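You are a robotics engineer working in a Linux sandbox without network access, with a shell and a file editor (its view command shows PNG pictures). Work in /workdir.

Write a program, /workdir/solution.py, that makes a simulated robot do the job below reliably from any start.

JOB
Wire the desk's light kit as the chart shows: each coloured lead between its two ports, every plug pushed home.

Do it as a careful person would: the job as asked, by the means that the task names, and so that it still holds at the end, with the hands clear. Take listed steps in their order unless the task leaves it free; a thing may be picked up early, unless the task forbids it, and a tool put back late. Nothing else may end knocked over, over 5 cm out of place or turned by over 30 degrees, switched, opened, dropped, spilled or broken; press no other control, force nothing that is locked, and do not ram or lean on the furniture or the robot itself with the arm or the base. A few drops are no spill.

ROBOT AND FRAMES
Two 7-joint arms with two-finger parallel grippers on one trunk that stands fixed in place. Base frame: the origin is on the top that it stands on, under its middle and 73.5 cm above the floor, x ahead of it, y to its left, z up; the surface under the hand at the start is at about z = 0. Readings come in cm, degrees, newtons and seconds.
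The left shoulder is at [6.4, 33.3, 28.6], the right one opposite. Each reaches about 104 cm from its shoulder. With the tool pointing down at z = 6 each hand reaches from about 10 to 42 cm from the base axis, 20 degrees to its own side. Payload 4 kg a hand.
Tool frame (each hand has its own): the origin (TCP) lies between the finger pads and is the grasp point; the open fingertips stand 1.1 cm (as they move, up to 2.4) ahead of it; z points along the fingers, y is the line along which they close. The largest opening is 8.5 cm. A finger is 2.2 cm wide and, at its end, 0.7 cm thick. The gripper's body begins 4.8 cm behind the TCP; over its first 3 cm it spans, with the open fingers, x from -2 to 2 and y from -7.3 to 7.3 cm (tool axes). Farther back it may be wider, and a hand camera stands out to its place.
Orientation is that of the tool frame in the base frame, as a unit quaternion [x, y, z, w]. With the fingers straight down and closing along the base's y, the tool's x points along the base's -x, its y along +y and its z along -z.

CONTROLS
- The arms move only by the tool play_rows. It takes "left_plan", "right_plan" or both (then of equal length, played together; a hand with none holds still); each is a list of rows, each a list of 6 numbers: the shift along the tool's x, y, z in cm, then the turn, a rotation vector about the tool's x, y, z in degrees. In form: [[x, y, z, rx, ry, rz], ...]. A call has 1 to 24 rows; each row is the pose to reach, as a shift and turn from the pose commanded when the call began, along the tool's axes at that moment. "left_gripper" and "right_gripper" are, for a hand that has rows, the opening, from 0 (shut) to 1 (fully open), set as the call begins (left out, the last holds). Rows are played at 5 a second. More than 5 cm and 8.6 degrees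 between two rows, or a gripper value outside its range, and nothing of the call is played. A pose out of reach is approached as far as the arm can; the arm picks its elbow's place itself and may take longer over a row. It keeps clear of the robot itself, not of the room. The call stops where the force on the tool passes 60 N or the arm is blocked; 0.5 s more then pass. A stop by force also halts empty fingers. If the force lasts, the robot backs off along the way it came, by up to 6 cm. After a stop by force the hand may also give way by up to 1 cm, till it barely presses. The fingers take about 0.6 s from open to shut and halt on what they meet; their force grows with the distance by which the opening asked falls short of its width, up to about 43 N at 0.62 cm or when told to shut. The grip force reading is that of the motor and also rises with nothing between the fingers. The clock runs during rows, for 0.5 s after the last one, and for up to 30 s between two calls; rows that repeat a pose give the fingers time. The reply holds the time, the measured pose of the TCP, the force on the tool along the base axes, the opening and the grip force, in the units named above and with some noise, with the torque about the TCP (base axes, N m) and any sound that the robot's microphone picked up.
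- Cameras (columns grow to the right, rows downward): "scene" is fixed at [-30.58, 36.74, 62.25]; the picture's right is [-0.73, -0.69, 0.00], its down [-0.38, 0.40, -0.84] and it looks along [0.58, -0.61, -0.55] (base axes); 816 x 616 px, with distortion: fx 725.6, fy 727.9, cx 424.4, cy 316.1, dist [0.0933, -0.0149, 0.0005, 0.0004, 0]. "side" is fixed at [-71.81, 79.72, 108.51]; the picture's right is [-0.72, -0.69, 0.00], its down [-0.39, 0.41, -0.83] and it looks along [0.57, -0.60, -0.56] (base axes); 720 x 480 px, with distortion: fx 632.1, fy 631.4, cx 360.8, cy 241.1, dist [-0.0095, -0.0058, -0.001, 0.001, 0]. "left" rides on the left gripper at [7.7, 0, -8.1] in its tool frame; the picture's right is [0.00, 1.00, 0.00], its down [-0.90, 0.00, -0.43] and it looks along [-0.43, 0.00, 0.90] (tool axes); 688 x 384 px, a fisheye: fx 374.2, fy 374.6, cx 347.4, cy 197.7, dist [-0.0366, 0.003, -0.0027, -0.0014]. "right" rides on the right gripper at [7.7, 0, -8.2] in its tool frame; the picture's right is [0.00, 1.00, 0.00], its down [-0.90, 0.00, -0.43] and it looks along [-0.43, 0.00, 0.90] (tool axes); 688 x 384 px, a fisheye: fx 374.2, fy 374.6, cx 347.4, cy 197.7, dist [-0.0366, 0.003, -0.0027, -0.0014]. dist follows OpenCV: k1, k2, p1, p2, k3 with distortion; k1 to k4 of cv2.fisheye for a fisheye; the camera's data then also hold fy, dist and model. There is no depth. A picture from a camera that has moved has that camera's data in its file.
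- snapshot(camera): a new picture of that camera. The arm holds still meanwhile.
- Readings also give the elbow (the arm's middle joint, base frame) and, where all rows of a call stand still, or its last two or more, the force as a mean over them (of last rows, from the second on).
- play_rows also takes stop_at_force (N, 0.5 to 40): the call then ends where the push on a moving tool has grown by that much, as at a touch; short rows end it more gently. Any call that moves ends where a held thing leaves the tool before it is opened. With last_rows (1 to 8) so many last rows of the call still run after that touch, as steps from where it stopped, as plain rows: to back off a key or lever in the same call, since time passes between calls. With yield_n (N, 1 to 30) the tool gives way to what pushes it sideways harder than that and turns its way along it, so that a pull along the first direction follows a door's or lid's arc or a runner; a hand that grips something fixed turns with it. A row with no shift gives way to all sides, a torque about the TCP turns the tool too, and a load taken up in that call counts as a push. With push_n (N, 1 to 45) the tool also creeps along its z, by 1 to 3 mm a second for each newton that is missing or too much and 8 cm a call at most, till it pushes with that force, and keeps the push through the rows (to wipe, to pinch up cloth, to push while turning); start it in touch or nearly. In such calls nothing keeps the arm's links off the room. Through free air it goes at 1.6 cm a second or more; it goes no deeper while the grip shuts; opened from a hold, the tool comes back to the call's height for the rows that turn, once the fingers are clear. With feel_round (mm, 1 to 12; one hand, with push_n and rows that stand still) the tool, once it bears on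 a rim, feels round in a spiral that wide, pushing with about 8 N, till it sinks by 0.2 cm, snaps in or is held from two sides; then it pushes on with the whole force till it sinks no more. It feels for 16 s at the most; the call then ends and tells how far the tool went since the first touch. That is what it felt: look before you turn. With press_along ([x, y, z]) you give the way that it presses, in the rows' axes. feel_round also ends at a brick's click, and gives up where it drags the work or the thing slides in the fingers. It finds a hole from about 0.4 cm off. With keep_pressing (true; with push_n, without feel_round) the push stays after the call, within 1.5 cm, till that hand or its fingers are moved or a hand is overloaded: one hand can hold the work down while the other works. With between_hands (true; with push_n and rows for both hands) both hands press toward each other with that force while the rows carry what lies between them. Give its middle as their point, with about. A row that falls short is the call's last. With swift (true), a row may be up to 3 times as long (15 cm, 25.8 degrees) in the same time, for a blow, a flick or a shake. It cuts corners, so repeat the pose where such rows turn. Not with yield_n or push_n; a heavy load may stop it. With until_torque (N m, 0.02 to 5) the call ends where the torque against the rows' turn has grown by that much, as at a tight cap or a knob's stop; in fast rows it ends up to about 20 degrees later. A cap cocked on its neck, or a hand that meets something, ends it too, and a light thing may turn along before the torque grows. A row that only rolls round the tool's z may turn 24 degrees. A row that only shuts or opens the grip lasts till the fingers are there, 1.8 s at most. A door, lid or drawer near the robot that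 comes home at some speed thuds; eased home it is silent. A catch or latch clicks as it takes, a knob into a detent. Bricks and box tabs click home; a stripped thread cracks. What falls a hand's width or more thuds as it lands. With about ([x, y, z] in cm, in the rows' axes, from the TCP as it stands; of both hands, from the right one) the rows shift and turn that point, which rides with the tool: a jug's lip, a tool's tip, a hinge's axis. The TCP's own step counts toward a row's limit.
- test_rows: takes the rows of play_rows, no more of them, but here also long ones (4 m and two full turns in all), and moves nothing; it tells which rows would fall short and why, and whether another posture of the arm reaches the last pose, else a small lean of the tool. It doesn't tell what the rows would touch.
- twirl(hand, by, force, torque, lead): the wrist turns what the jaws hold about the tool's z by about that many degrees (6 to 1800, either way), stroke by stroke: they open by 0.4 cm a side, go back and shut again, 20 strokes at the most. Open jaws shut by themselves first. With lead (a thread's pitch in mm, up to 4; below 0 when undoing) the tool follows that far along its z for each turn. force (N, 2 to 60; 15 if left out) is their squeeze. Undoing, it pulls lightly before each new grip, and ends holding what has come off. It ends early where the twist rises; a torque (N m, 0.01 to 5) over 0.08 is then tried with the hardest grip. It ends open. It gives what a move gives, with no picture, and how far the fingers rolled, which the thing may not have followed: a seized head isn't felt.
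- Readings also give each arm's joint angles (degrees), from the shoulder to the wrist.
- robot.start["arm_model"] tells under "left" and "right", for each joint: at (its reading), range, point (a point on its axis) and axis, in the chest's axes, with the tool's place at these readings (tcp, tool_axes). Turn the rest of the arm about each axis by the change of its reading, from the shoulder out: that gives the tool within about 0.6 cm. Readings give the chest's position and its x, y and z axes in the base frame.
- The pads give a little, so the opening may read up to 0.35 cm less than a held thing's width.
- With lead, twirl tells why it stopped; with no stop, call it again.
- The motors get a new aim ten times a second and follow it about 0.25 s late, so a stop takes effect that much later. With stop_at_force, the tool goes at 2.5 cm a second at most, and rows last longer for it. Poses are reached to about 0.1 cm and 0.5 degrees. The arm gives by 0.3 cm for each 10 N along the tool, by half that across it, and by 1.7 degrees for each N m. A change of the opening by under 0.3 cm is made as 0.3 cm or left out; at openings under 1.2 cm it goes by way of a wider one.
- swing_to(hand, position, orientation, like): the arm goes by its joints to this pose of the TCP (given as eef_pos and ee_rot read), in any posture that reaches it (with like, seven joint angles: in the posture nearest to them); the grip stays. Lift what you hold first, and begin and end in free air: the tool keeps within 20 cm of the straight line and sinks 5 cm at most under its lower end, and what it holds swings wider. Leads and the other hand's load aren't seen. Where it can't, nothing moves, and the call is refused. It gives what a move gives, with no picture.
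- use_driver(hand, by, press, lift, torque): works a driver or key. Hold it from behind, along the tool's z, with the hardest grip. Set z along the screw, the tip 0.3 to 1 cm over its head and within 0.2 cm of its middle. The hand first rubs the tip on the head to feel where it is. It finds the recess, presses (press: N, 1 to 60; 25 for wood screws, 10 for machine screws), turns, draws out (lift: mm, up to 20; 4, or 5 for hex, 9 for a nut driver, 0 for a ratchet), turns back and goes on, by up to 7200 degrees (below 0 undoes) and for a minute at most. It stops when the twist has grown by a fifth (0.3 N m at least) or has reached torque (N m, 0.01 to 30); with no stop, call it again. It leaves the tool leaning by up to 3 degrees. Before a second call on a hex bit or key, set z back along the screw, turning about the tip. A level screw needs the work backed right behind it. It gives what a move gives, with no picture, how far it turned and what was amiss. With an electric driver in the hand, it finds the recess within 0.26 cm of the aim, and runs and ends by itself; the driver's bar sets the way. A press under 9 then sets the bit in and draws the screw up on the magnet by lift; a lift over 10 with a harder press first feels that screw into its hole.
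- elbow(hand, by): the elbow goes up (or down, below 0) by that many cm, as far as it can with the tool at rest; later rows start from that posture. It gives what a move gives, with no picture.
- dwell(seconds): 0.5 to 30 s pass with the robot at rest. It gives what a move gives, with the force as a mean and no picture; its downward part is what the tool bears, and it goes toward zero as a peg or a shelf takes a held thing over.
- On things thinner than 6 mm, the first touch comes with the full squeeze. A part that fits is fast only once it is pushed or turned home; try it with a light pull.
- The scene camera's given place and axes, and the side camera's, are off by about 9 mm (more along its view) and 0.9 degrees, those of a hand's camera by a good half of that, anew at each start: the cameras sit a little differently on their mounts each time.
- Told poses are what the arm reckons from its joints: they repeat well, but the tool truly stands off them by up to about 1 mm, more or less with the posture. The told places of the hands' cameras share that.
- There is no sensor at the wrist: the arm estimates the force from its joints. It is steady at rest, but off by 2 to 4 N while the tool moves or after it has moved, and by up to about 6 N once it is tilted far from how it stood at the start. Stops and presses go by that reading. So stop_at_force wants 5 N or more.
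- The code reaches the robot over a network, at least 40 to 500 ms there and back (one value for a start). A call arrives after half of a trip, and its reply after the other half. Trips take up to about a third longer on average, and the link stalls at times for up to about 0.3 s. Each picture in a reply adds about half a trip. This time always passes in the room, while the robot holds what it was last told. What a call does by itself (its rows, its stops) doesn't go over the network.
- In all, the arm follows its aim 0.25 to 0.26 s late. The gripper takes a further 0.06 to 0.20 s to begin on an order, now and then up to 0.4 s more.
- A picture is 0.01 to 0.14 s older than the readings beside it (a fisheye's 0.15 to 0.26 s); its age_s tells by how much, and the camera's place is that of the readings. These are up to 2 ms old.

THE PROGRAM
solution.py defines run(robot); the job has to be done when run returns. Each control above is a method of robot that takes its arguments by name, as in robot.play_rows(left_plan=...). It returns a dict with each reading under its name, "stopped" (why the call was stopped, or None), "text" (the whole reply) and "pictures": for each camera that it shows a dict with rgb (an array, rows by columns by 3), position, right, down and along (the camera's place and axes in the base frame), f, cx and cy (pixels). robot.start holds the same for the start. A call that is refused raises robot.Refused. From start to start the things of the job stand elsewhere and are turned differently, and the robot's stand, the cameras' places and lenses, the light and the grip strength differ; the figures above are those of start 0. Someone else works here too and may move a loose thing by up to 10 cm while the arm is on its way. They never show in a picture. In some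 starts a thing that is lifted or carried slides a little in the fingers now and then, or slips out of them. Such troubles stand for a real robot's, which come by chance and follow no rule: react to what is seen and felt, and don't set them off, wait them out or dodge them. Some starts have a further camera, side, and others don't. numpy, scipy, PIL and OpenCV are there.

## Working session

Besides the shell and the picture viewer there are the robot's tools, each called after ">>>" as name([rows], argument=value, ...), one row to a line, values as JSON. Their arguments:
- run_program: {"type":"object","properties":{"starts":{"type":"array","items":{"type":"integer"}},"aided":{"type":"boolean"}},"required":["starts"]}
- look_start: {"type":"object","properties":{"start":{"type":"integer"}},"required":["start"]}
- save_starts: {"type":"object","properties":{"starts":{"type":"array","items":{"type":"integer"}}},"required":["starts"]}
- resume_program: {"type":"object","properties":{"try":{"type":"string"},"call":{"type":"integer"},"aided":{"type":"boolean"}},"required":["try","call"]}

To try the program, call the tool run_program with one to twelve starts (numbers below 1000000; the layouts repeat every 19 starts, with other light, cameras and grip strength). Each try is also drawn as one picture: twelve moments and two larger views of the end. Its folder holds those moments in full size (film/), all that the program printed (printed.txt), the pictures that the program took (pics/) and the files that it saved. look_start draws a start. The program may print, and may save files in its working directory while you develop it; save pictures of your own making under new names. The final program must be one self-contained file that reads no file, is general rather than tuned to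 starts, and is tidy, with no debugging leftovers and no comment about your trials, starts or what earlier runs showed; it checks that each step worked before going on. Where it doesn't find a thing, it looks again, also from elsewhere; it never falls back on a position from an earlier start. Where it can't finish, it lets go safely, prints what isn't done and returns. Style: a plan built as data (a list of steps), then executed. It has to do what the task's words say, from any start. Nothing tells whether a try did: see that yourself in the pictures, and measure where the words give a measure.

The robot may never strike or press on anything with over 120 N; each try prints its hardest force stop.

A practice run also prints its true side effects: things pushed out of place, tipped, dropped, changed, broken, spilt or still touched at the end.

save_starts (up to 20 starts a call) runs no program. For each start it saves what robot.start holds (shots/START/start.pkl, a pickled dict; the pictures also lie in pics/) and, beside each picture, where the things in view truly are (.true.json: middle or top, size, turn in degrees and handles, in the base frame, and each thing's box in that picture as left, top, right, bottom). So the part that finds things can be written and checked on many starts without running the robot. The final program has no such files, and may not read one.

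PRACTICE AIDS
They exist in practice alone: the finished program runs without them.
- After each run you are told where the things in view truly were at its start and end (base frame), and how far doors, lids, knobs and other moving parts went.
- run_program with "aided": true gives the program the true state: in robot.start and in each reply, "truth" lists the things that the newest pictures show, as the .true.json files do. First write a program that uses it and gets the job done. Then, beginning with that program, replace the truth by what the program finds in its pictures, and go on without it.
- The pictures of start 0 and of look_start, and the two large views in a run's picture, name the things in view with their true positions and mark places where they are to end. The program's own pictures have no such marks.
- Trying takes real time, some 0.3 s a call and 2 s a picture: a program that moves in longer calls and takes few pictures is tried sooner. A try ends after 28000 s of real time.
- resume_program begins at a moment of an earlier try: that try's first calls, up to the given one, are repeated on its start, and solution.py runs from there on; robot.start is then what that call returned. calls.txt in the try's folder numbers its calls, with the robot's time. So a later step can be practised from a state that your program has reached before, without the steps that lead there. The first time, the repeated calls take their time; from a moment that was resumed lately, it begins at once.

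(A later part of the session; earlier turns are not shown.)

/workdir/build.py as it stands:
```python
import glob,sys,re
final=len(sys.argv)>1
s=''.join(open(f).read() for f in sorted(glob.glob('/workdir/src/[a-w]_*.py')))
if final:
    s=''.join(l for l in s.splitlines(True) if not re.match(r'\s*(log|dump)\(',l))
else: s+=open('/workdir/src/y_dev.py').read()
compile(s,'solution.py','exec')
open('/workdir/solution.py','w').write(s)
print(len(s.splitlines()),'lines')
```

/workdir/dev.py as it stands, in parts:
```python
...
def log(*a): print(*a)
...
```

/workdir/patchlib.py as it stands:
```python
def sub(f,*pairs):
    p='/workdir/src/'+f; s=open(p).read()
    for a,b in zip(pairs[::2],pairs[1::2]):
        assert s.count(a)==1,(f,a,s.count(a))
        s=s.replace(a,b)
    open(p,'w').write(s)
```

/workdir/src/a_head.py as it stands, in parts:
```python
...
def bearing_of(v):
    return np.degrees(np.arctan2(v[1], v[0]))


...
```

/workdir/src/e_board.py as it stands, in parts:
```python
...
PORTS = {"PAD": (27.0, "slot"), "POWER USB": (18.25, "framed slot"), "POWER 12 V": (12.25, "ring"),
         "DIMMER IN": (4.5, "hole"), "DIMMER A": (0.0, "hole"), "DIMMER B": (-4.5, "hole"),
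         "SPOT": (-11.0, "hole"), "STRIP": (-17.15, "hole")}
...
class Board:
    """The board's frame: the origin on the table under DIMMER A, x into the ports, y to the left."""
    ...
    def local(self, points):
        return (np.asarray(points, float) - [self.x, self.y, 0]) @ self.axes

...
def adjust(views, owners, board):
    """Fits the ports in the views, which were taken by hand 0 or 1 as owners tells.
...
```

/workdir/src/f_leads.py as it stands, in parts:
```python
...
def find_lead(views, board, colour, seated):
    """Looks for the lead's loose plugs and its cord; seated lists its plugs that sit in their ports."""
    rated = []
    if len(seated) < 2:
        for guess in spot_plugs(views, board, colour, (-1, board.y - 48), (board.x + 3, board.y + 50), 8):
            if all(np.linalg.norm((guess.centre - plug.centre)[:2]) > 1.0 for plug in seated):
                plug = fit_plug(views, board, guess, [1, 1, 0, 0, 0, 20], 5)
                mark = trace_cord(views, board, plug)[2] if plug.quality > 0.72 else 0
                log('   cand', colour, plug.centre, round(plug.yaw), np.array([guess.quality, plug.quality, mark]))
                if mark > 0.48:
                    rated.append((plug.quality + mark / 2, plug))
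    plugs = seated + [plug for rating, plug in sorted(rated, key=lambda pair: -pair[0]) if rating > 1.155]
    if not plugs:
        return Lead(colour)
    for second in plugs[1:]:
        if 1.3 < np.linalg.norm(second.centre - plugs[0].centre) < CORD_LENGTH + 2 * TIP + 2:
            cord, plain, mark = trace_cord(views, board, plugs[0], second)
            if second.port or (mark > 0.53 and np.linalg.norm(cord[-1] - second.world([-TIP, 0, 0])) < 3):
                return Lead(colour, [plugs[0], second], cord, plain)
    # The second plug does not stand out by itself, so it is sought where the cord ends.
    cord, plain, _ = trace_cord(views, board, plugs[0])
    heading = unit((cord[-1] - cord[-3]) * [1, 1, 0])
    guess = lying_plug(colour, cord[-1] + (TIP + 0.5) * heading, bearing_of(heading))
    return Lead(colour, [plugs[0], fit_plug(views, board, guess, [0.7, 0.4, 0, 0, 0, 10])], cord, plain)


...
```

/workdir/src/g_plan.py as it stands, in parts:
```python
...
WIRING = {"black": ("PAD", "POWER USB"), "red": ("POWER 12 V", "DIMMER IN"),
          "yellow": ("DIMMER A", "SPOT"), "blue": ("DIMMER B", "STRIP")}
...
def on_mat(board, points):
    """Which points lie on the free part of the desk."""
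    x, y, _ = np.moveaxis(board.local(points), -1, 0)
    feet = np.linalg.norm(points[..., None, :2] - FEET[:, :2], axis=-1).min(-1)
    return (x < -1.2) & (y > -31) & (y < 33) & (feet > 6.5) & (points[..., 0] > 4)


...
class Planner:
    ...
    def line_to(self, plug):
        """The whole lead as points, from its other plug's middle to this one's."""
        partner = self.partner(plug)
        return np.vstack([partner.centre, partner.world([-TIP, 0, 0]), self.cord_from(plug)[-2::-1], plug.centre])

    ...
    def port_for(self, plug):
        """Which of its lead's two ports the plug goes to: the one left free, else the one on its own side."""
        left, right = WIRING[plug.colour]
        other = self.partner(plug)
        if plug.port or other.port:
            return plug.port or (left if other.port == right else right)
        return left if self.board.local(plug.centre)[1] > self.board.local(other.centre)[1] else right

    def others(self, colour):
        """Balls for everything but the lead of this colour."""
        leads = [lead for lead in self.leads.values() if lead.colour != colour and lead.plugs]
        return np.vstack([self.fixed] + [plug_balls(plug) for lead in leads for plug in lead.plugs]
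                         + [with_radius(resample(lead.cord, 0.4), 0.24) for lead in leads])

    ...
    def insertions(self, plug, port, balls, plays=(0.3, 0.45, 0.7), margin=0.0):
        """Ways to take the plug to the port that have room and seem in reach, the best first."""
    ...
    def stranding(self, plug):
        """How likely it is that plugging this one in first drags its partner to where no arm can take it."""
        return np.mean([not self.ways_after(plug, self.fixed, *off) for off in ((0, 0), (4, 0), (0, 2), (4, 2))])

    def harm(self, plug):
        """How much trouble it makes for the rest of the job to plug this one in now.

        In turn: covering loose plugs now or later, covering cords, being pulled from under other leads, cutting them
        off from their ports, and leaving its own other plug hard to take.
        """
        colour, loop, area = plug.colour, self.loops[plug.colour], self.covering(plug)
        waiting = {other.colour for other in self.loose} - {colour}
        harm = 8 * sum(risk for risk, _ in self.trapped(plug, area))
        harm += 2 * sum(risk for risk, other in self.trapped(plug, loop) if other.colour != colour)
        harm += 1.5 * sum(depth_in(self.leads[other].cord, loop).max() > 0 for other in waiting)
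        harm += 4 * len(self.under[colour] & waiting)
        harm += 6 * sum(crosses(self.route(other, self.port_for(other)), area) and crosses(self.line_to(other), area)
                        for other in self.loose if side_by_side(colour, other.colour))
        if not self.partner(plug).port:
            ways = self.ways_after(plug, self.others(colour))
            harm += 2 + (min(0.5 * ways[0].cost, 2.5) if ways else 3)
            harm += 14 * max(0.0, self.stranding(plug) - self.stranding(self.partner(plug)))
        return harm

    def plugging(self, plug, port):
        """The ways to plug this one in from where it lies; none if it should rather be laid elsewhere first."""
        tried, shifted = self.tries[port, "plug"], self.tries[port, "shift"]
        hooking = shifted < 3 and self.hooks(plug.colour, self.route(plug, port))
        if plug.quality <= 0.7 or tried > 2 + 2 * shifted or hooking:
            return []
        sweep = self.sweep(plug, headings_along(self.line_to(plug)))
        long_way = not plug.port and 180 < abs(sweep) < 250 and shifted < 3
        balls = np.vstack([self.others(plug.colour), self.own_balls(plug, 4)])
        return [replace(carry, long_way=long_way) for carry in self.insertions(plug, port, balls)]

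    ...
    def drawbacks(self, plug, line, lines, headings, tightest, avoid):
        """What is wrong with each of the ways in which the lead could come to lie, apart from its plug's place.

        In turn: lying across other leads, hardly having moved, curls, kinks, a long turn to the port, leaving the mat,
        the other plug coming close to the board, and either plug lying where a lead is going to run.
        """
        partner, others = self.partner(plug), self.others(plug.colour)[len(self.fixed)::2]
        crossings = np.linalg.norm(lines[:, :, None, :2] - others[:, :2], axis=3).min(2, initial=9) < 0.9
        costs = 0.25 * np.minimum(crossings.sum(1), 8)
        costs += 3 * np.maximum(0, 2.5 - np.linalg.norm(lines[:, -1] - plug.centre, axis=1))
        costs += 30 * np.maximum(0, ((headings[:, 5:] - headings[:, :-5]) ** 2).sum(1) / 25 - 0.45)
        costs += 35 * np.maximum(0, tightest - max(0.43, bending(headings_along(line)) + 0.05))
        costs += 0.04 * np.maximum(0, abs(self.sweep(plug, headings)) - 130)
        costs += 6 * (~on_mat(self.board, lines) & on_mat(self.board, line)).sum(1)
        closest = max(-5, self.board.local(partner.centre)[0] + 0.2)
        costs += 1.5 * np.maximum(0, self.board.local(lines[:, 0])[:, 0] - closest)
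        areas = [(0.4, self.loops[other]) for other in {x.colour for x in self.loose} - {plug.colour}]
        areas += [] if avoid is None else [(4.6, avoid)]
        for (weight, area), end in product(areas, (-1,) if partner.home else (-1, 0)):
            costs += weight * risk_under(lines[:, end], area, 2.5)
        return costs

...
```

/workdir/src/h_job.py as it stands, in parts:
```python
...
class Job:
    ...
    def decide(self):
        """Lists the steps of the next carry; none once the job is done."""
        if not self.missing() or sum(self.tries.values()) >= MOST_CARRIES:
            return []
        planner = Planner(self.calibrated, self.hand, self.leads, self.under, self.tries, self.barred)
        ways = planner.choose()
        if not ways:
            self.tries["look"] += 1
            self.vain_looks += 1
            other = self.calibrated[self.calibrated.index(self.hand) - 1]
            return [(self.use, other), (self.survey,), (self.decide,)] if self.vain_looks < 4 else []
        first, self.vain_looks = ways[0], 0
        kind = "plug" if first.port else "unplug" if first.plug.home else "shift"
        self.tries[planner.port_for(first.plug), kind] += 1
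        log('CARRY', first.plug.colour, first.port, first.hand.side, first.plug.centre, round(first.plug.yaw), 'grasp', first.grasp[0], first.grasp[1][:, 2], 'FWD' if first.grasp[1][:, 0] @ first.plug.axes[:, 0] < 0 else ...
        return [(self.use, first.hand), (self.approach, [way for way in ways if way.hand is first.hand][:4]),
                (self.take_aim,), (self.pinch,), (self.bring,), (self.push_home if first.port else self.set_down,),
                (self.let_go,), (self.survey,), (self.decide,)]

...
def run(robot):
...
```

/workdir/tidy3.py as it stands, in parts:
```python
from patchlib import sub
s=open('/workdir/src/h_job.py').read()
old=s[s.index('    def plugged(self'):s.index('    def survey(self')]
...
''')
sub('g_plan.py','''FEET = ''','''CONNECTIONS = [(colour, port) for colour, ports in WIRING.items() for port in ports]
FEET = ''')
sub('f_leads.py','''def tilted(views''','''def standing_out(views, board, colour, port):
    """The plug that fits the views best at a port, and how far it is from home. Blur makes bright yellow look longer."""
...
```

```bash
cd /workdir && python - <<'E'
from patchlib import sub
sub('g_plan.py',
'''    def harm(self, plug):
        """How much trouble it makes for the rest of the job to plug this one in now.

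        In turn: covering loose plugs now or later, covering cords, being pulled from under other leads, cutting them
        off from their ports, and leaving its own other plug hard to take.
        """
''','''    def fold(self, plug, lines):
        """For lines of its lead, by how many centimetres the cord folds over the other plug once this one is home.

        That plug is pushed out of the way if it points along the board, and stays put if it points at it.
        """
        port = self.port_for(plug)
        middle, boot = (self.board.local(lines[..., k, :]).T for k in (0, 1))
        aside = (middle[1] - PORTS[port][0]) * (-1 if port == WIRING[plug.colour][0] else 1)
        return np.interp(abs(bearing_of(middle - boot)), [55, 75], [6, -2]) - aside

    def harm(self, plug):
        """How much trouble it makes for the rest of the job to plug this one in now.

        In turn: covering loose plugs now or later, covering cords, being pulled from under other leads, cutting them
        off from their ports, and leaving its own other plug hard to take or under its own cord.
        """
''',
'''            harm += 14 * max(0.0, self.stranding(plug) - self.stranding(self.partner(plug)))
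''','''            harm += 14 * max(0.0, self.stranding(plug) - self.stranding(self.partner(plug)))
            harm += np.clip(3 * self.fold(plug, self.line_to(plug)), 0, 9)
''',
'''        """The ways to plug this one in from where it lies; none if it should rather be laid elsewhere first."""
        tried, shifted = self.tries[port, "plug"], self.tries[port, "shift"]
''','''        """The ways to fill this plug's port; none if the plug should rather be laid elsewhere first.

        If the lead is folded over this plug, its other plug is moved to the port instead, which opens the fold.
        """
        tried, shifted, partner = self.tries[port, "plug"], self.tries[port, "shift"], self.partner(plug)
        folded = partner.home and not plug.port and plug.quality > 0.7 and self.fold(partner, self.line_to(partner)) > 4
        if folded and not self.tries[partner.port, "unplug"]:
            return self.insertions(partner, port, self.others(plug.colour))
''',
'''        the other plug coming close to the board, and either plug lying where a lead is going to run.
''','''        the other plug coming close to the board or under a fold, and either plug lying where a lead is going to run.
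''',
'''        costs += 1.5 * np.maximum(0, self.board.local(lines[:, 0])[:, 0] - closest)
''','''        costs += 1.5 * np.maximum(0, self.board.local(lines[:, 0])[:, 0] - closest)
        costs += 0 if partner.port else np.clip(self.fold(plug, lines), 0, 4)
''')
sub('h_job.py','''kind = "plug" if first.port else "unplug" if first.plug.home else "shift"''','''kind = "unplug" if first.plug.home else "plug" if first.port else "shift"''')
E
python t71.py ACDG 2>&1 | grep -v "cand \|  port\|BLOCKED"
```

```text
===== A
  rank black POWER USB [ 19.05 -12.48   0.6 ] -69 0.94 harm 11.9 way None
  rank black PAD [16.97 12.23  0.6 ] 78 0.93 harm 17.9 way 0.3
  rank red POWER 12 V [23.77 13.7   0.7 ] 73 0.98 harm 20.0 way 0.1
  rank red DIMMER IN [ 23.79 -10.79   0.7 ] -73 0.98 harm 9.2 way 0.0
  rank yellow SPOT [ 21.93 -43.51   0.7 ] -69 0.98 harm 7.0 way 1.0
  rank yellow DIMMER A [ 19.3  -19.12   0.7 ] 84 0.97 harm 9.6 way 2.6
  rank blue DIMMER B [24.2  -1.82  0.7 ] 14 0.97 harm 17.3 way 0.0
  rank blue STRIP [ 21.33 -17.94   0.7 ] -46 0.96 harm 5.0 way None
2.3 {'black': {'blue'}, 'red': {'blue'}, 'yellow': set(), 'blue': set()}
blue [24.2  -1.82  0.7 ] 14 0.97 None
blue [ 21.33 -17.94   0.7 ] -46 0.96 None
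-> yellow SPOT left [ 21.65 -42.78   2.67] [ 0.09 -0.23 -0.97] [ 30.18 -26.94   5.67] None 2.4 2.8 0
-> yellow SPOT right [ 21.82 -43.22   2.7 ] [-0.12  0.32 -0.94] [ 30.66 -26.99   5.7 ] None 2.8 2.8 0
-> yellow SPOT right [ 21.82 -43.23   2.69] [-0.11  0.27 -0.96] [ 30.66 -26.99   5.69] None 2.9 2.8 0
===== C
  rank black POWER USB [ 19.08 -12.49   0.6 ] -68 0.93 harm 7.7 way 0.2
  rank black PAD [17.   12.14  0.6 ] 77 0.91 harm 14.2 way 0.2
  rank red DIMMER IN [ 23.78 -10.81   0.7 ] -73 0.97 harm 3.3 way 0.1
  rank red POWER 12 V [23.74 13.63  0.7 ] 74 0.97 harm 6.1 way 0.1
  rank yellow SPOT [ 21.91 -43.6    0.7 ] -69 0.98 harm 8.5 way 1.0
  rank yellow DIMMER A [ 19.28 -19.2    0.7 ] 84 0.92 harm 14.5 way 0.2
  rank blue STRIP [ 25.35 -17.58   0.7 ] 3 0.89 harm 0.0 way 0.6
1.5 {'black': set(), 'red': set(), 'yellow': set(), 'blue': set()}
blue [ 30.95 -20.27   3.7 ] -1 0.97 DIMMER B
blue [ 25.35 -17.58   0.7 ] 3 0.89 None
-> blue STRIP left [ 30.52 -20.26   5.54] [ 0.07 -0.   -1.  ] [ 30.54 -33.09   5.54] None 1.2 2.8 0
-> blue STRIP left [ 30.65 -20.26   5.47] [ 0.  0. -1.] [ 30.67 -33.09   5.47] None 1.3 2.8 0
-> blue STRIP left [ 30.42 -20.26   5.59] [ 0.12 -0.   -0.99] [ 30.44 -33.09   5.59] None 1.3 2.8 0
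===== D
  rank yellow SPOT [ 21.93 -43.58   0.7 ] -69 0.98 harm 8.5 way 1.0
  rank yellow DIMMER A [ 19.29 -19.17   0.7 ] 83 0.9 harm 14.5 way None
  rank blue STRIP [ 25.24 -17.32   0.7 ] 5 0.88 harm 0.0 way 0.4
1.1 {'black': set(), 'red': set(), 'yellow': set(), 'blue': set()}
blue [ 30.9  -20.33   3.7 ] 0 0.95 DIMMER B
blue [ 25.24 -17.32   0.7 ] 5 0.88 None
-> blue STRIP left [ 30.47 -20.33   5.54] [ 0.07 -0.   -1.  ] [ 30.54 -33.09   5.54] None 1.0 2.8 0
-> blue STRIP left [ 30.6  -20.33   5.47] [ 0.  0. -1.] [ 30.67 -33.09   5.47] None 1.1 2.8 0
-> blue STRIP left [ 30.37 -20.33   5.59] [ 0.12 -0.   -0.99] [ 30.44 -33.09   5.59] None 1.1 2.8 0
===== G
  rank yellow SPOT [ 21.9  -43.75   0.7 ] -69 0.98 harm 8.5 way 1.5
  rank yellow DIMMER A [ 19.32 -19.3    0.7 ] 84 0.92 harm 14.8 way None
  rank blue STRIP [ 25.37 -17.7    0.7 ] 3 0.89 harm 0.0 way 1.0
1.1 {'black': set(), 'red': set(), 'yellow': set(), 'blue': set()}
blue [ 31.   -20.39   3.7 ] -1 0.98 DIMMER B
blue [ 25.37 -17.7    0.7 ] 3 0.89 None
-> blue STRIP right [ 30.29 -20.38   5.59] [-0.12  0.   -0.99] [ 30.25 -33.14   5.59] None 1.3 2.8 0
-> blue STRIP right [ 30.76 -20.39   5.54] [-0.07  0.   -1.  ] [ 30.73 -33.14   5.54] None 1.8 2.8 0
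-> blue STRIP left [ 30.12 -20.38   5.54] [ 0.07 -0.   -1.  ] [ 30.09 -33.09   5.54] None 1.8 2.8 0
```

```bash
cd /workdir && python - <<'E'
from patchlib import sub
sub('g_plan.py','if folded and not self.tries[partner.port, "unplug"]:','if folded and self.tries[partner.port, "unplug"] < 2:')
sub('f_leads.py','''    plugs = seated + [plug for rating, plug in sorted(rated, key=lambda pair: -pair[0]) if rating > 1.155]
    if not plugs:
''','''    rated.sort(key=lambda pair: -pair[0])
    # A doubtful plug will do only if there is no other, and only where nothing but leads can lie.
    doubtful = [plug for rating, plug in rated if rating > 1.0 and on_mat(board, plug.centre)]
    plugs = seated + [plug for rating, plug in rated if rating > 1.155] or doubtful
    if not plugs:
''')
E
python t71.py F 2>&1 | grep -v "cand \|  port\|BLOCKED"; python - <<'E'
import re,glob
# how often were there doubtful candidates on the mat that were not real?
n=0
for f in sorted(glob.glob('/workdir/runs/03[348]*/log.txt')):
    txt=open(f).read()
    for blk in txt.split(' step survey')[1:]:
        ranks=[(m[0],[float(x) for x in m[1].split()]) for m in re.findall(r'rank (\w+) .*? \[(.*?)\]',blk)]
        for c,p,yaw,q in re.findall(r'cand (\w+) \[(.*?)\] (\S+) \[(.*?)\]',blk):
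            p=[float(x) for x in p.split()];q=[float(x) for x in q.split()]
            r=q[1]+q[2]/2
            if q[2]>.48 and r>1.0 and not any(c==k and abs(p[0]-a[0])+abs(p[1]-a[1])<3 for k,a in ranks) and p[1]<19 and p[0]>4:
                n+=1
                if n<30: print(f.split('/')[-2],c,p,yaw,q)
print(n)
E
```

```text
===== F
  rank blue DIMMER B [ 30.83 -27.97   0.7 ] 51 0.73 harm 2.7 way None
  rank blue STRIP [ 14.04 -40.84   0.7 ] -132 0.09 harm 7.6 way None
3.1 {'black': set(), 'red': set(), 'yellow': set(), 'blue': set()}
blue [ 30.83 -27.97   0.7 ] 51 0.73 None
blue [ 14.04 -40.84   0.7 ] -132 0.09 None
-> blue None left [ 25.5  -33.64   2.42] [ 0.  0. -1.] [ 18.44 -35.32   2.57] [ 25.5  -33.64   0.22] 4.6 1.7 0.0
-> blue None left [ 25.87 -33.45   2.58] [-0.15 -0.08 -0.98] [ 18.44 -25.88   2.73] [ 25.5  -33.64   0.22] 5.8 1.7 0.0
-> blue None left [ 23.54 -34.36   2.65] [-0.29 -0.18 -0.94] [ 17.74 -37.4    2.8 ] [ 22.78 -34.82   0.22] 6.1 1.7 0.0
033_start467 yellow [18.06, 11.96, 0.7] 179 [0.77, 0.73, 0.83]
033_start467 yellow [18.46, 11.97, 0.7] 179 [0.73, 0.74, 0.81]
033_start467 yellow [17.96, 11.97, 0.7] 179 [0.71, 0.74, 0.84]
033_start471 yellow [10.92, 11.97, 0.7] 178 [0.7, 0.72, 0.88]
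033_start471 yellow [19.05, 11.98, 0.7] 3 [0.81, 0.75, 0.7]
033_start471 yellow [12.67, 11.96, 0.7] 178 [0.71, 0.74, 0.83]
033_start471 yellow [19.09, 12.01, 0.7] 180 [0.81, 0.74, 0.66]
033_start471 yellow [17.15, 12.01, 0.7] 180 [0.74, 0.72, 0.72]
033_start471 yellow [14.9, 12.04, 0.7] 180 [0.65, 0.72, 0.78]
033_start471 blue [28.2, 16.22, 0.7] 97 [0.76, 0.77, 0.52]
033_start471 blue [28.18, 16.19, 0.7] 99 [0.76, 0.79, 0.52]
033_start471 yellow [19.06, 11.95, 0.7] 179 [0.78, 0.72, 0.65]
033_start474 yellow [30.56, 11.92, 0.7] -1 [0.64, 0.72, 0.61]
033_start474 blue [33.29, 16.05, 0.7] 100 [0.77, 0.81, 0.52]
033_start474 yellow [19.18, 11.79, 0.7] 179 [0.72, 0.72, 0.78]
033_start493 blue [33.01, 16.12, 0.7] 101 [0.76, 0.8, 0.52]
033_start493 yellow [18.35, 11.94, 0.7] 178 [0.73, 0.73, 0.81]
033_start493 yellow [17.84, 11.91, 0.7] 179 [0.73, 0.74, 0.83]
033_start493 yellow [10.74, 11.95, 0.7] 179 [0.71, 0.75, 0.91]
033_start493 yellow [19.65, 11.91, 0.7] 179 [0.7, 0.72, 0.77]
033_start493 yellow [17.56, 11.9, 0.7] 178 [0.73, 0.74, 0.81]
033_start493 yellow [17.86, 11.93, 0.7] 178 [0.72, 0.72, 0.79]
033_start493 yellow [17.26, 11.96, 0.7] 178 [0.71, 0.73, 0.81]
033_start493 yellow [17.98, 11.91, 0.7] 178 [0.72, 0.73, 0.79]
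033_start493 yellow [23.14, 11.97, 0.7] 4 [0.79, 0.73, 0.78]
033_start493 yellow [19.28, 11.89, 0.7] 179 [0.71, 0.72, 0.78]
033_start493 yellow [17.16, 11.92, 0.7] 178 [0.73, 0.72, 0.85]
033_start493 yellow [17.69, 11.91, 0.7] 179 [0.73, 0.73, 0.83]
033_start493 yellow [19.43, 11.92, 0.7] 179 [0.76, 0.73, 0.78]
65
```

```bash
cd /workdir && python - <<'E'
import re,glob,collections
from dev import *
C=collections.defaultdict(list)
for f in sorted(glob.glob('/workdir/runs/0[23][0-9]*/log.txt')):
    txt=open(f).read()
    m=re.search(r'^adjust.*',txt,re.M)
    if not m: continue
    m=re.findall(r'array\(\[\s*([-\d.]+)\s*,\s*([-\d.]+)\s*,\s*([-\d.]+)\s*\]\)',m[0])
    if not m: continue
    b=Board(*map(float,m[0]))
    for blk in txt.split(' step survey')[1:]:
        ranks=[(m[0],[float(x) for x in m[1].split()]) for m in re.findall(r'rank (\w+) .*? \[(.*?)\]',blk)]
        for c,p,yaw,q in re.findall(r'cand (\w+) \[(.*?)\] (\S+) \[(.*?)\]',blk):
            p=np.array([float(x) for x in p.split()]);q=[float(x) for x in q.split()]
            r=q[1]+q[2]/2
            if q[2]>.48 and 1.0<r<=1.155 and not any(c==k and abs(p[0]-a[0])+abs(p[1]-a[1])<3 for k,a in ranks) and on_mat(b,p):
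                C[c].append((f.split('/')[-2],b.local(p)[:2].round(1),q))
for c,v in C.items():
    y=np.array([x[1][1] for x in v]);print(c,len(v),np.sort(y)[[0,len(y)//10,len(y)//2,-1]])
    for x in [x for x in v if x[1][1]<21][:8]: print('   ',x)
E
```

```text
black 31 [-6.6  4.3 29.5 32.2]
    ('020_start1', array([-9.7, -6.6]), [0.79, 0.88, 0.54])
    ('020_start12', array([-4.5,  5.1]), [0.81, 0.86, 0.54])
    ('020_start12', array([-4.5,  4.9]), [0.81, 0.86, 0.54])
    ('020_start14', array([-2.6,  4.9]), [0.83, 0.87, 0.51])
    ('020_start14', array([-2.6,  4.9]), [0.83, 0.88, 0.52])
    ('020_start17', array([-3.2,  4.2]), [0.82, 0.89, 0.49])
    ('020_start17', array([-3.3,  4.2]), [0.81, 0.89, 0.49])
    ('020_start18', array([-2.1,  4.9]), [0.77, 0.88, 0.52])
yellow 235 [32.5 32.8 32.9 33. ]
```

```bash
cd /workdir && python - <<'E'
from patchlib import sub
sub('f_leads.py','''    # A doubtful plug will do only if there is no other, and only where nothing but leads can lie.
    doubtful = [plug for rating, plug in rated if rating > 1.0 and on_mat(board, plug.centre)]
''','''    # A doubtful plug will do if many views show no other, and if it is away from the line that borders the mat.
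    doubtful = [plug for rating, plug in rated
                if rating > 1.0 and len(views) > 2 and on_mat(board, plug.centre) and board.local(plug.centre)[1] < 28]
''')
E
python t71.py F 2>&1 | tail -3; python build.py; sed -n '120,135p;144,160p' runs/037_start608/calls.txt | tr '\n' ';'; echo; sed -n '345,375p' runs/037_start608/calls.txt | tr '\n' ';'
```

```text
-> blue None left [ 25.5  -33.64   2.42] [ 0.  0. -1.] [ 18.44 -35.32   2.57] [ 25.5  -33.64   0.22] 4.6 1.7 0.0
-> blue None left [ 25.87 -33.45   2.58] [-0.15 -0.08 -0.98] [ 18.44 -25.88   2.73] [ 25.5  -33.64   0.22] 5.8 1.7 0.0
-> blue None left [ 23.54 -34.36   2.65] [-0.29 -0.18 -0.94] [ 17.74 -37.4    2.8 ] [ 22.78 -34.82   0.22] 6.1 1.7 0.0
1721 lines
120 253.7 s snapshot;121 256.9 s swing_to;122 257.0 s snapshot;123 266.3 s swing_to;124 266.5 s snapshot;125 269.3 s swing_to;126 269.5 s snapshot;127 271.5 s swing_to;128 271.7 s snapshot;129 285.6 s play_rows;130 289.6 s swing_to;131 289.8 s test_rows;132 289.9 s snapshot;133 290.2 s test_rows;134 291.3 s play_rows;135 295.4 s play_rows;144 313.7 s play_rows;145 315.2 s play_rows;146 316.0 s play_rows;147 316.2 s test_rows;148 317.5 s play_rows;149 319.4 s swing_to;150 321.2 s play_rows;151 321.4 s snapshot;152 324.6 s swing_to;153 324.8 s snapshot;154 337.7 s play_rows;155 342.0 s swing_to;156 342.2 s test_rows;157 342.4 s snapshot;158 342.7 s test_rows;159 343.8 s play_rows;160 347.6 s play_rows;
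345 734.3 s snapshot;346 734.6 s test_rows;347 735.7 s play_rows;348 739.5 s play_rows;349 741.0 s play_rows;350 746.5 s play_rows;351 748.9 s play_rows;352 749.1 s snapshot;353 749.4 s test_rows;354 751.6 s play_rows;355 754.5 s play_rows;356 757.7 s play_rows;357 758.6 s play_rows;358 760.0 s play_rows;359 761.5 s play_rows;360 762.4 s play_rows;361 762.5 s test_rows;362 763.8 s play_rows;363 766.1 s swing_to;364 768.0 s play_rows;365 768.2 s snapshot;366 771.4 s swing_to;367 771.5 s snapshot;368 776.0 s swing_to;369 776.1 s snapshot;370 779.2 s swing_to;371 779.3 s snapshot;372 781.4 s swing_to;373 781.5 s snapshot;374 785.0 s test_rows;375 786.4 s play_rows;
```

>>> resume_program(try="037_start608", call=128)

```text
start 608: the program ran to its end; ended at 1029 s after 369 calls; force stops 0; side effects: none; picture: runs/039_start608/film.png
truly, at the start (base frame, cm): black lead middle [15.4, -0.6, 0.3]; black plug middle [17.2, 11.8, 0.6], turned -13.0 degrees; black plug middle [19.2, -12.5, 0.6], turned -158.0 degrees; red lead middle [21.1, 1.2, 0.3]; red plug middle [23.9, 13.4, 0.7], turned -17.0 degrees; red plug middle [23.9, -11.0, 0.7], turned -163.0 degrees; yellow lead middle [18.2, -31.8, 0.3]; yellow plug middle [19.9, -19.5, 0.7], turned -12.0 degrees; yellow plug middle [22.0, -43.8, 0.7], turned -158.0 degrees; blue lead middle [26.5, -16.4, 0.3]; blue plug middle [29.9, -4.3, 0.7], turned -20.0 degrees; blue plug middle [28.6, -28.7, 0.7], turned -166.0 degrees; amber bulb middle [41.5, -56.3, 4.7], turned -90.0 degrees; white bulb middle [33.5, -56.3, 4.7], turned -90.0 degrees; end cap middle [42.5, -62.8, 1.4], turned -90.0 degrees; amber bulb middle [25.5, -56.3, 4.7], turned -90.0 degrees
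truly, at the end (base frame, cm): black lead middle [23.9, 6.6, 3.0]; black plug middle [31.0, 11.0, 3.7], turned -90.0 degrees; black plug middle [31.0, 2.2, 3.7], turned -90.0 degrees; red lead middle [23.9, -7.6, 2.9]; red plug middle [31.0, -3.8, 3.7], turned -90.0 degrees; red plug middle [31.0, -11.5, 3.7], turned -90.0 degrees; yellow lead middle [24.1, -21.5, 2.9]; yellow plug middle [31.0, -16.0, 3.7], turned -90.0 degrees; yellow plug middle [31.0, -27.0, 3.7], turned -90.0 degrees; blue lead middle [24.4, -27.2, 3.9]; blue plug middle [31.0, -20.5, 3.7], turned 20.0 degrees; blue plug middle [31.0, -33.1, 3.7], turned -90.0 degrees; amber bulb middle [25.5, -56.3, 4.7], turned -90.0 degrees; white bulb middle [33.5, -56.3, 4.7], turned -90.0 degrees; white bulb middle [17.5, -56.3, 4.7], turned -90.0 degrees; amber bulb middle [41.5, -56.3, 4.7], turned -90.0 degrees
bring: the lead is caught, or the arm can't go on
All four leads are wired as the chart shows, with every plug home.
```

>>> resume_program(try="037_start608", call=373)

```text
start 608: the program ran to its end; ended at 1041 s after 156 calls; force stops 0; side effects: none; picture: runs/040_start608/film.png
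truly, at the start (base frame, cm): black lead middle [15.4, -0.6, 0.3]; black plug middle [17.2, 11.8, 0.6], turned -13.0 degrees; black plug middle [19.2, -12.5, 0.6], turned -158.0 degrees; red lead middle [21.1, 1.2, 0.3]; red plug middle [23.9, 13.4, 0.7], turned -17.0 degrees; red plug middle [23.9, -11.0, 0.7], turned -163.0 degrees; yellow lead middle [18.2, -31.8, 0.3]; yellow plug middle [19.9, -19.5, 0.7], turned -12.0 degrees; yellow plug middle [22.0, -43.8, 0.7], turned -158.0 degrees; blue lead middle [26.5, -16.4, 0.3]; blue plug middle [29.9, -4.3, 0.7], turned -20.0 degrees; blue plug middle [28.6, -28.7, 0.7], turned -166.0 degrees; amber bulb middle [41.5, -56.3, 4.7], turned -90.0 degrees; white bulb middle [33.5, -56.3, 4.7], turned -90.0 degrees; end cap middle [42.5, -62.8, 1.4], turned -90.0 degrees; amber bulb middle [25.5, -56.3, 4.7], turned -90.0 degrees
truly, at the end (base frame, cm): black lead middle [23.9, 6.6, 3.0]; black plug middle [31.0, 11.0, 3.7], turned -90.0 degrees; black plug middle [31.0, 2.2, 3.7], turned -90.0 degrees; red lead middle [23.9, -7.6, 3.0]; red plug middle [31.0, -3.8, 3.7], turned -90.0 degrees; red plug middle [31.0, -11.5, 3.7], turned -90.0 degrees; yellow lead middle [24.1, -21.5, 3.0]; yellow plug middle [31.0, -16.0, 3.7], turned -90.0 degrees; yellow plug middle [31.0, -27.0, 3.7], turned -90.0 degrees; blue lead middle [23.8, -23.3, 2.6]; blue plug middle [30.7, -20.6, 3.7], turned -87.0 degrees; blue plug middle [21.9, -25.3, 0.9], turned 175.0 degrees; amber bulb middle [25.5, -56.3, 4.7], turned -90.0 degrees; white bulb middle [33.5, -56.3, 4.7], turned -90.0 degrees; white bulb middle [17.5, -56.3, 4.7], turned -90.0 degrees; amber bulb middle [41.5, -56.3, 4.7], turned -90.0 degrees
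calibrate: the pictures of the ports do not agree
Not done: the black plug is not home in PAD.
Not done: the black plug is not home in POWER USB.
Not done: the red plug is not home in POWER 12 V.
Not done: the red plug is not home in DIMMER IN.
Not done: the yellow plug is not home in DIMMER A.
Not done: the yellow plug is not home in SPOT.
Not done: the blue plug is not home in DIMMER B.
Not done: the blue plug is not home in STRIP.
```

```bash
cd /workdir; cp old/solution_final_037.py solution.py; python sm.py 039; python sm.py 040; grep -n "adjust\|find_board\|SETBACK\|  port\|rank" runs/040_start608/log.txt | cut -c1-250 | head -70
```

```text
== 039_start608
    0.16800480538208087  [ 0.58, 0.1 , 0.59, -0.26, 0.26, -0.05] ,  [ 32.46, -15.95, -0.03]  [ 0.17, 0.25, 0.09, -0.53, -0.38, -0.14] ,  [ 32.48, -16.03, -0.03] 0.02894384243465712
 blu STRIP l 31,-20,-1 R o2.8 !!bring the lead is caught, or the arm can't go on
 red DIMMER IN l 24,-11,-73 R o2.8 |t0.4 |p-0.04
 red POWER 12 V l 21,5,80 R o2.8 |t0.51 |p-0.03
 bla PAD l 17,12,77 R~ o3.1 |t0.43 |p-0.07
 bla POWER USB l 18,-5,-95 R o2.3 |t0.42 |p-0.06
 blu STRIP l 27,-20,-31 R o2.8 |t0.83 |f0.48(0.09,0.43) |p0.61(0.09,0.24) NOCLICK |p0.59(0.08,0.26) NOCLICK |p-0.11 NOCLICK
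 yel SPOT l 22,-44,-69 R~ o2.8 |tilt -5.2 q0.96 |t0.72 |p-0.07
 yel DIMMER A l 17,-13,88 R o2.8 |t0.47 |p-0.06
 blu SHIFT cord 19,-31>19,-37 l 13,-40,-120 F~ o1.7 |c 1.110
 blu DIMMER B l 28,-30,53 R~ o2.3 |t0.75 |f0.43(-0.02,0.23) |p0.45 NOCLICK |p0.35 NOCLICK |p-0.45(0.03,-0.17)
 blu SHIFT cord 18,-22>19,-27 l 23,-26,-44 R~ o1.7 |c -0.04
 blu STRIP l 21,-33,-70 R o2.8 |t0.53 |p-0.11
== 040_start608
    0.36510367398678323  [ 0.45, -0.47, 1.55, 0.14, 0.79, 0.13] ,  [ 32.75, -16.08, -0.26]  [-0.03, -0.29, 1.2 , 0.07, 0.24, -0.05] ,  [ 32.72, -16.02, -0.26] 0.03550176989436028
    0.3391017698019505  [ 0.45, -0.48, 1.54, 0.12, 0.76, 0.07] ,  [ 32.77, -16.08, -0.4 ]  [-0.05, -0.28, 1.22, 0.08, 0.3 , -0.19] ,  [ 32.73, -16. , -0.4 ] 0.0366612542096739
 !!calibrate the pictures of the ports do not agree
6:find_board (np.float32(0.4674933), array([ 33.  , -16.56,   4.58]))
41:adjust [[np.int64(1), np.int64(2), np.int64(2), np.int64(0), np.int64(1), np.int64(1)], [np.int64(2), np.int64(1), np.int64(2), np.int64(2), np.int64(2), np.int64(2)]] [1, 2, 2, 0, 1, 1, 2, 1, 2, 2, 2, 2] 0.36510367398678323 (array([ 0.45, -0.47, 
42:SETBACK calibrate the pictures of the ports do not agree
49:find_board (np.float32(0.46367455), array([ 31.94, -16.33,   4.34]))
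84:adjust [[np.int64(1), np.int64(2), np.int64(1), np.int64(0), np.int64(1), np.int64(1), np.int64(1), np.int64(1), np.int64(1), np.int64(0), np.int64(0), np.int64(1)], [np.int64(2), np.int64(1), np.int64(2), np.int64(1), np.int64(1), np.int64(2), np
95:   port PAD 0.39 -0.23 False
96:   port POWER USB 0.47 -0.2 False
97:   port POWER 12 V 0.47 -0.26 False
98:   port DIMMER IN 0.4 -0.36 False
99:   port DIMMER A 0.45 -0.36 False
100:   port SPOT 0.58 -0.38 False
101:   port DIMMER B 0.44 -0.14 False
102:   port STRIP 0.07 -2.19 False
135:   port PAD 0.42 0.11 False
136:   port POWER USB 0.44 -0.28 False
137:   port POWER 12 V 0.32 -0.28 False
138:   port DIMMER IN 0.32 -0.27 False
139:   port DIMMER A 0.43 -0.18 False
140:   port SPOT 0.49 -0.41 False
141:   port DIMMER B 0.43 0.01 False
142:   port STRIP 0.07 -2.3 False
163:   port PAD 0.36 -0.26 False
164:   port POWER USB 0.48 -0.22 False
165:   port POWER 12 V 0.47 -0.31 False
166:   port DIMMER IN 0.42 -0.38 False
167:   port DIMMER A 0.46 -0.36 False
168:   port SPOT 0.6 -0.34 False
169:   port DIMMER B 0.45 -0.14 False
170:   port STRIP 0.07 -2.2 False
202:   port PAD 0.42 0.07 False
203:   port POWER USB 0.44 -0.29 False
204:   port POWER 12 V 0.32 -0.31 False
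205:   port DIMMER IN 0.34 -0.21 False
206:   port DIMMER A 0.44 -0.18 False
207:   port SPOT 0.5 -0.41 False
208:   port DIMMER B 0.43 0.01 False
209:   port STRIP 0.07 -2.29 False
231:   port PAD 0.28 -0.32 False
232:   port POWER USB 0.48 -0.21 False
233:   port POWER 12 V 0.48 -0.26 False
234:   port DIMMER IN 0.46 -0.35 False
235:   port DIMMER A 0.51 -0.38 False
236:   port SPOT 0.63 -0.36 False
237:   port DIMMER B 0.5 -0.12 False
238:   port STRIP 0.07 -2.18 False
270:   port PAD 0.37 0.07 False
271:   port POWER USB 0.43 -0.39 False
272:   port POWER 12 V 0.33 -0.24 False
273:   port DIMMER IN 0.36 -0.24 False
274:   port DIMMER A 0.46 -0.21 False
275:   port SPOT 0.52 -0.41 False
276:   port DIMMER B 0.45 -0.01 False
277:   port STRIP 0.07 -2.28 False
298:   port PAD 0.43 -0.19 False
299:   port POWER USB 0.54 -0.18 False
300:   port POWER 12 V 0.51 -0.28 False
301:   port DIMMER IN 0.49 -0.3 False
302:   port DIMMER A 0.54 -0.33 False
303:   port SPOT 0.67 -0.21 False
304:   port DIMMER B 0.56 -0.08 False
305:   port STRIP 0.07 -2.21 False
337:   port PAD 0.44 0.1 False
338:   port POWER USB 0.47 -0.29 False
339:   port POWER 12 V 0.35 -0.23 False
340:   port DIMMER IN 0.38 -0.19 False
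341:   port DIMMER A 0.47 -0.16 False
342:   port SPOT 0.54 -0.29 False
343:   port DIMMER B 0.47 0.02 False
344:   port STRIP 0.07 -2.27 False
```

View /workdir/runs/039_start608/film.png

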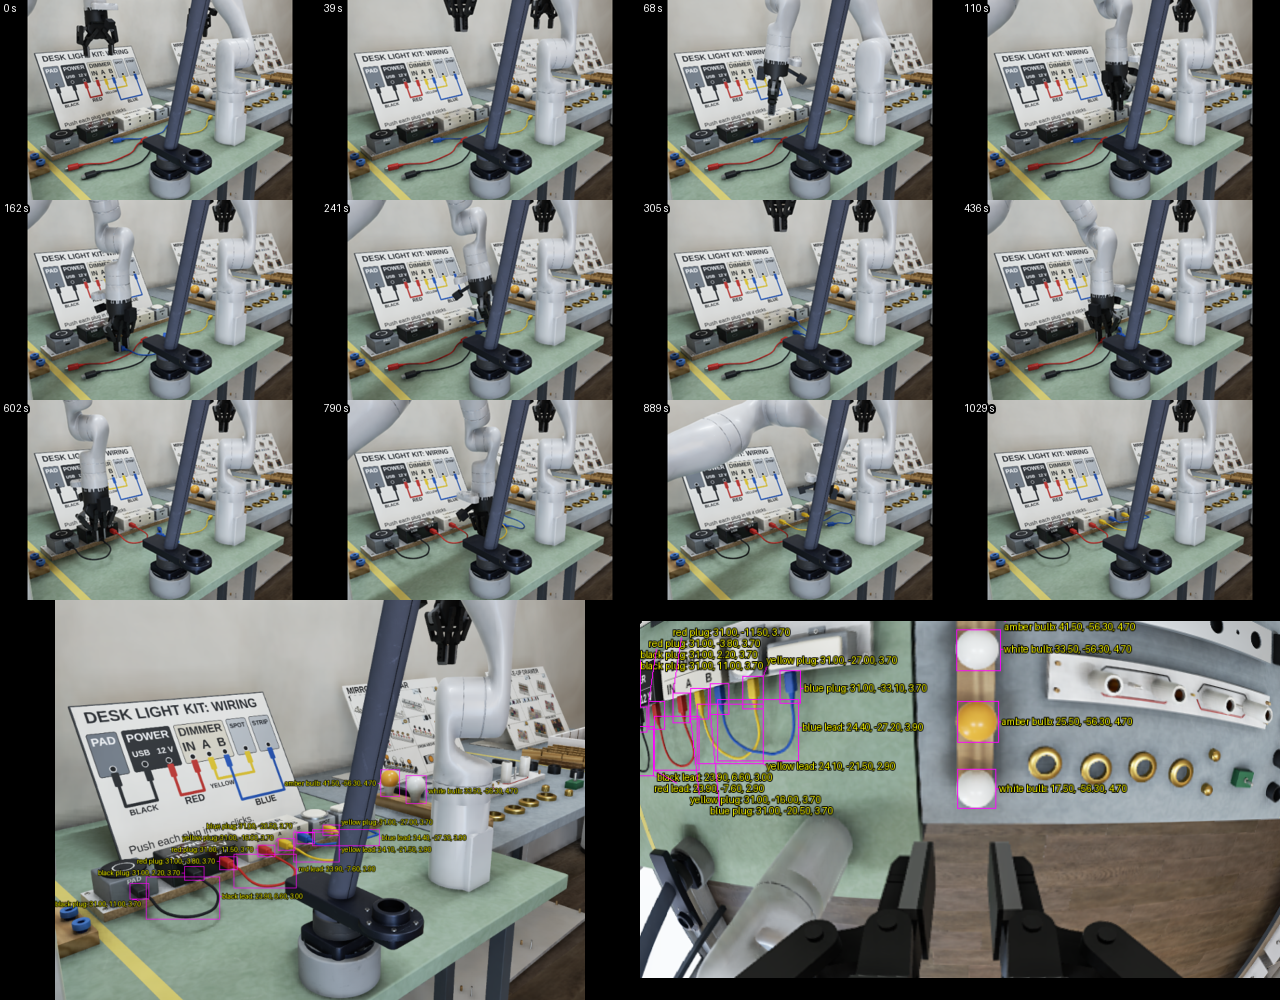

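```bash
cd /workdir && n=$(grep -n "^CARRY" runs/039_start608/log.txt | head -1 | cut -d: -f1); sed -n "$n,$((n+28))p" runs/039_start608/log.txt | cut -c1-260; grep -n "^CARRY blue" runs/039_start608/log.txt | cut -c1-60; n=$(grep -n "^CARRY blue STRIP" runs/039_start608/log.txt | sed -n 2p | cut -d: -f1); sed -n "$n,$((n+42))p" runs/039_start608/log.txt | cut -c1-230
```

```text
CARRY blue STRIP left [ 30.97 -20.27   3.7 ] -1 grasp [ 30.54 -20.26   5.54] [ 0.07 -0.   -1.  ] REV goal [ 30.54 -33.1    5.54] None 1.2 2.8 0 [ 68.  44.  -0.  72.   4.  63. -68.]
 step use left 376
 step approach left 376
      play left 3 2.8 [19.51 12.05 23.21] [19.47 12.06 23.21] F [0.6, 0.6, 2.0] w 2.82 None  388.1
      swing left [ 29.92 -20.24  14.52] [ 0.01 -0.03 -0.01] [ 68.  44.  -0.  72.   4.  63. -68.] [ 68.  44.  -0.  72.   4.  63. -68.] None 391.4
 step take_aim left 391
    SHOT 18 take_aim []
    aim [ 0.04 -0.03  0.  ] -0.4 0.98
 step pinch left 391
      play left 2 None [ 30.16 -20.27  11.53] [ 30.15 -20.25  11.46] F [0.1, 2.7, 1.5] w 2.82 None  393.1
      play left 16 None [ 30.58 -20.29   5.54] [ 30.56 -20.27   5.55] F [0.4, 1.0, 0.8] w 2.82 None  397.0
      play left 3 0 [ 30.58 -20.29   5.54] [ 30.55 -20.3    5.55] F [-1.3, -0.1, 1.2] w 1.34 None  398.7
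 step bring left 399
      play left 24 None [ 27.85 -27.68   8.14] [ 29.89 -20.31   5.52] F [-6.0, 2.9, 2.8] w 1.34 pop stopped in row 4 (left hand): the force on the tool changed by as much as was asked; the commanded pose now lies on the row's line, as far along as th 400.1
SETBACK bring the lead is caught, or the arm can't go on
 step put_back left 400
      play left 16 None [ 25.58 -20.28   2.54] [ 25.91 -20.3    2.52] F [0.6, 1.5, 1.4] w 1.34 None  404.0
 step let_go left 404
      play left 3 2.8 [ 25.58 -20.28   2.54] [ 25.91 -20.3    2.52] F [0.2, 1.3, 1.0] w 2.85 None  405.5
      play left 4 None [ 25.23 -20.27   7.53] [ 25.56 -20.3    7.55] F [0.8, 2.1, 0.9] w 2.85 None  406.9
      play left 2 None [ 25.23 -20.27  12.  ] [ 25.48 -20.19  11.94] F [0.8, 1.3, 1.0] w 2.85 None  408.0
      play left 3 None [ 25.23 -20.27  16.  ] [ 25.5  -20.24  15.98] F [0.7, 2.0, 2.4] w 2.85 None  409.4
 step survey left 409
      swing left [ 24.49 -24.99  27.21] [-0.06  0.02 -0.05] [ 76.  43.   4.  49.   2.  86. -73.] [ 76.  43.   4.  50.   2.  86. -73.] None 411.5
      play left 3 8.5 [ 24.49 -24.99  27.21] [ 24.42 -24.99  27.21] F [0.0, 2.1, 3.5] w 8.51 None  413.4
    SHOT 19 survey []
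      swing left [24.5  -0.95 27.21] [-0.    0.05  0.  ] [ 52.  12. -16. 100.   9.  66. -71.] [ 52.  12. -16. 100.   9.  66. -71.] None 416.7
    SHOT 20 survey []
   port PAD 0.03 -2.1 False
145:CARRY blue STRIP left [ 30.97 -20.27   3.7 ] -1 grasp [ 
533:CARRY blue STRIP left [ 26.6 -20.1   0.7] -31 grasp [ 26
877:CARRY blue None left [ 12.71 -39.77   0.7 ] -120 grasp [
926:CARRY blue DIMMER B left [ 28.08 -29.55   0.7 ] 53 grasp
985:CARRY blue None left [ 22.71 -25.89   0.7 ] -44 grasp [ 
1045:CARRY blue STRIP left [ 20.75 -32.99   0.7 ] -70 grasp 
CARRY blue STRIP left [ 26.6 -20.1   0.7] -31 grasp [ 26.23 -19.88   2.54] [ 0.06 -0.04 -1.  ] REV goal [ 30.54 -33.1    5.54] None 0.6 2.8 0 [ 67.  43.  -6.  81.   9.  54. -46.]
 step use left 622
 step approach left 622
      play left 3 2.8 [ 24.49 -24.99  27.21] [ 24.52 -24.97  27.21] F [2.2, 2.1, 1.3] w 2.85 None  629.2
      swing left [ 25.69 -19.56  11.52] [ 0.01 -0.02  0.01] [ 67.  43.  -6.  81.   9.  54. -46.] [ 67.  42.  -6.  81.   8.  54. -46.] None 631.7
 step take_aim left 632
    SHOT 37 take_aim []
    aim [-0.01  0.02  0.  ] -1.7 0.98
 step pinch left 632
      play left 2 None [ 25.87 -19.63   8.53] [ 25.88 -19.63   8.51] F [1.7, 1.7, 0.6] w 2.85 None  633.5
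      play left 17 None [ 26.22 -19.85   2.54] [ 26.21 -19.84   2.52] F [0.8, 1.8, 1.3] w 2.85 None  637.5
      play left 3 0 [ 26.22 -19.85   2.54] [ 26.22 -19.85   2.54] F [0.6, 2.0, 2.1] w 1.34 None  639.2
 step bring left 639
      play left 24 None [ 26.5  -25.06   8.14] [ 26.49 -25.04   8.15] F [-1.3, 1.8, 1.2] w 1.34 None  644.7
      play left 18 None [ 26.94 -33.1    8.14] [ 26.9  -33.11   8.13] F [0.8, 1.5, 1.5] w 1.34 None  649.0
 step push_home left 649
    SHOT 38 line_up []
    held [-0.07 -0.    0.  ] [0. 0. 0.] 0.97 believed [ 27.33 -33.12   6.29]
      play left 8 None [ 29.01 -33.1    5.54] [ 29.03 -33.04   5.49] F [-0.4, 1.4, 2.4] w 1.34 None  651.7
      play left 13 None [ 31.81 -33.1    5.54] [ 29.78 -33.1    5.62] F [-0.4, 1.4, 3.3] w 1.34 None stopped in row 9 (left hand): the force on the tool changed by as much as was asked; the commanded pose now lies on the row's lin
    touch 0.83 [-0.83  0.    0.08]
      play left 5 None [ 29.78 -33.1    5.62] [ 30.13 -33.01   5.97] F [-1.0, 1.7, 1.9] w 1.34 None stopped in row 5 (left hand): it sank and bears again, or is held from two sides; the commanded pose is now the measured one 666.8
    felt 0.48 [-0.48  0.09  0.43]
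      play left 13 None [ 31.91 -33.01   5.97] [ 30.   -33.01   5.78] F [-22.0, 9.9, 4.2] w 1.34 None  670.1
    pushed 0.61 [-0.61  0.09  0.24] False
      play left 5 None [ 32.51 -33.01   5.97] [ 30.02 -33.02   5.8 ] F [-28.2, 12.8, 6.1] w 1.34 None  671.7
    pushed 0.59 [-0.59  0.08  0.26] False
      play left 6 None [ 33.11 -33.01   5.97] [ 30.72 -33.02   5.62] F [-26.5, 10.7, 4.0] w 1.34 None  673.6
    pushed -0.11 [0.11 0.08 0.08] False
      play left 1 None [ 30.72 -33.01   5.97] [ 30.67 -32.99   5.55] F [-0.5, -0.1, -3.1] w 1.34 None  674.5
      play left 19 None [ 28.17 -33.01   5.97] [ 30.64 -32.98   5.53] F [0.7, 1.4, 1.4] w 1.34 None stopped in row 6 (left hand): the force on the tool changed by as much as was asked; the commanded pose now lies on the row's line
 step let_go left 676
      play left 3 2.8 [ 30.64 -32.98   5.53] [ 30.64 -32.98   5.53] F [1.8, 1.9, 1.5] w 2.85 None  677.7
      play left 4 None [ 30.27 -32.99  10.52] [ 30.27 -32.99  10.53] F [1.4, 0.5, 2.2] w 2.85 None  679.2
      play left 1 None [ 30.27 -32.99  12.  ] [ 30.23 -32.98  12.  ] F [-0.4, 0.8, 1.2] w 2.85 None  680.2
      play left 5 None [ 30.22 -20.49  16.  ] [ 30.22 -20.43  16.03] F [1.2, 0.5, 1.3] w 2.85 None  682.1
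 step survey left 682
      swing left [ 24.49 -24.99  27.21] [-0.   -0.04  0.05] [ 76.  43.   4.  49.   2.  86. -73.] [ 76.  43.   3.  49.   3.  86. -74.] None 684.1
      play left 3 8.5 [ 24.49 -24.99  27.21] [ 24.51 -25.02  27.23] F [0.7, 1.4, 1.7] w 8.51 None  685.9
    SHOT 39 survey []
      swing left [24.5  -0.95 27.21] [-0.02  0.03  0.05] [ 52.  12. -16. 100.   9.  66. -71.] [ 52.  12. -15. 100.   8.  66. -70.] None 689.3
    SHOT 40 survey []
   port PAD 0.79 0.01 True
```

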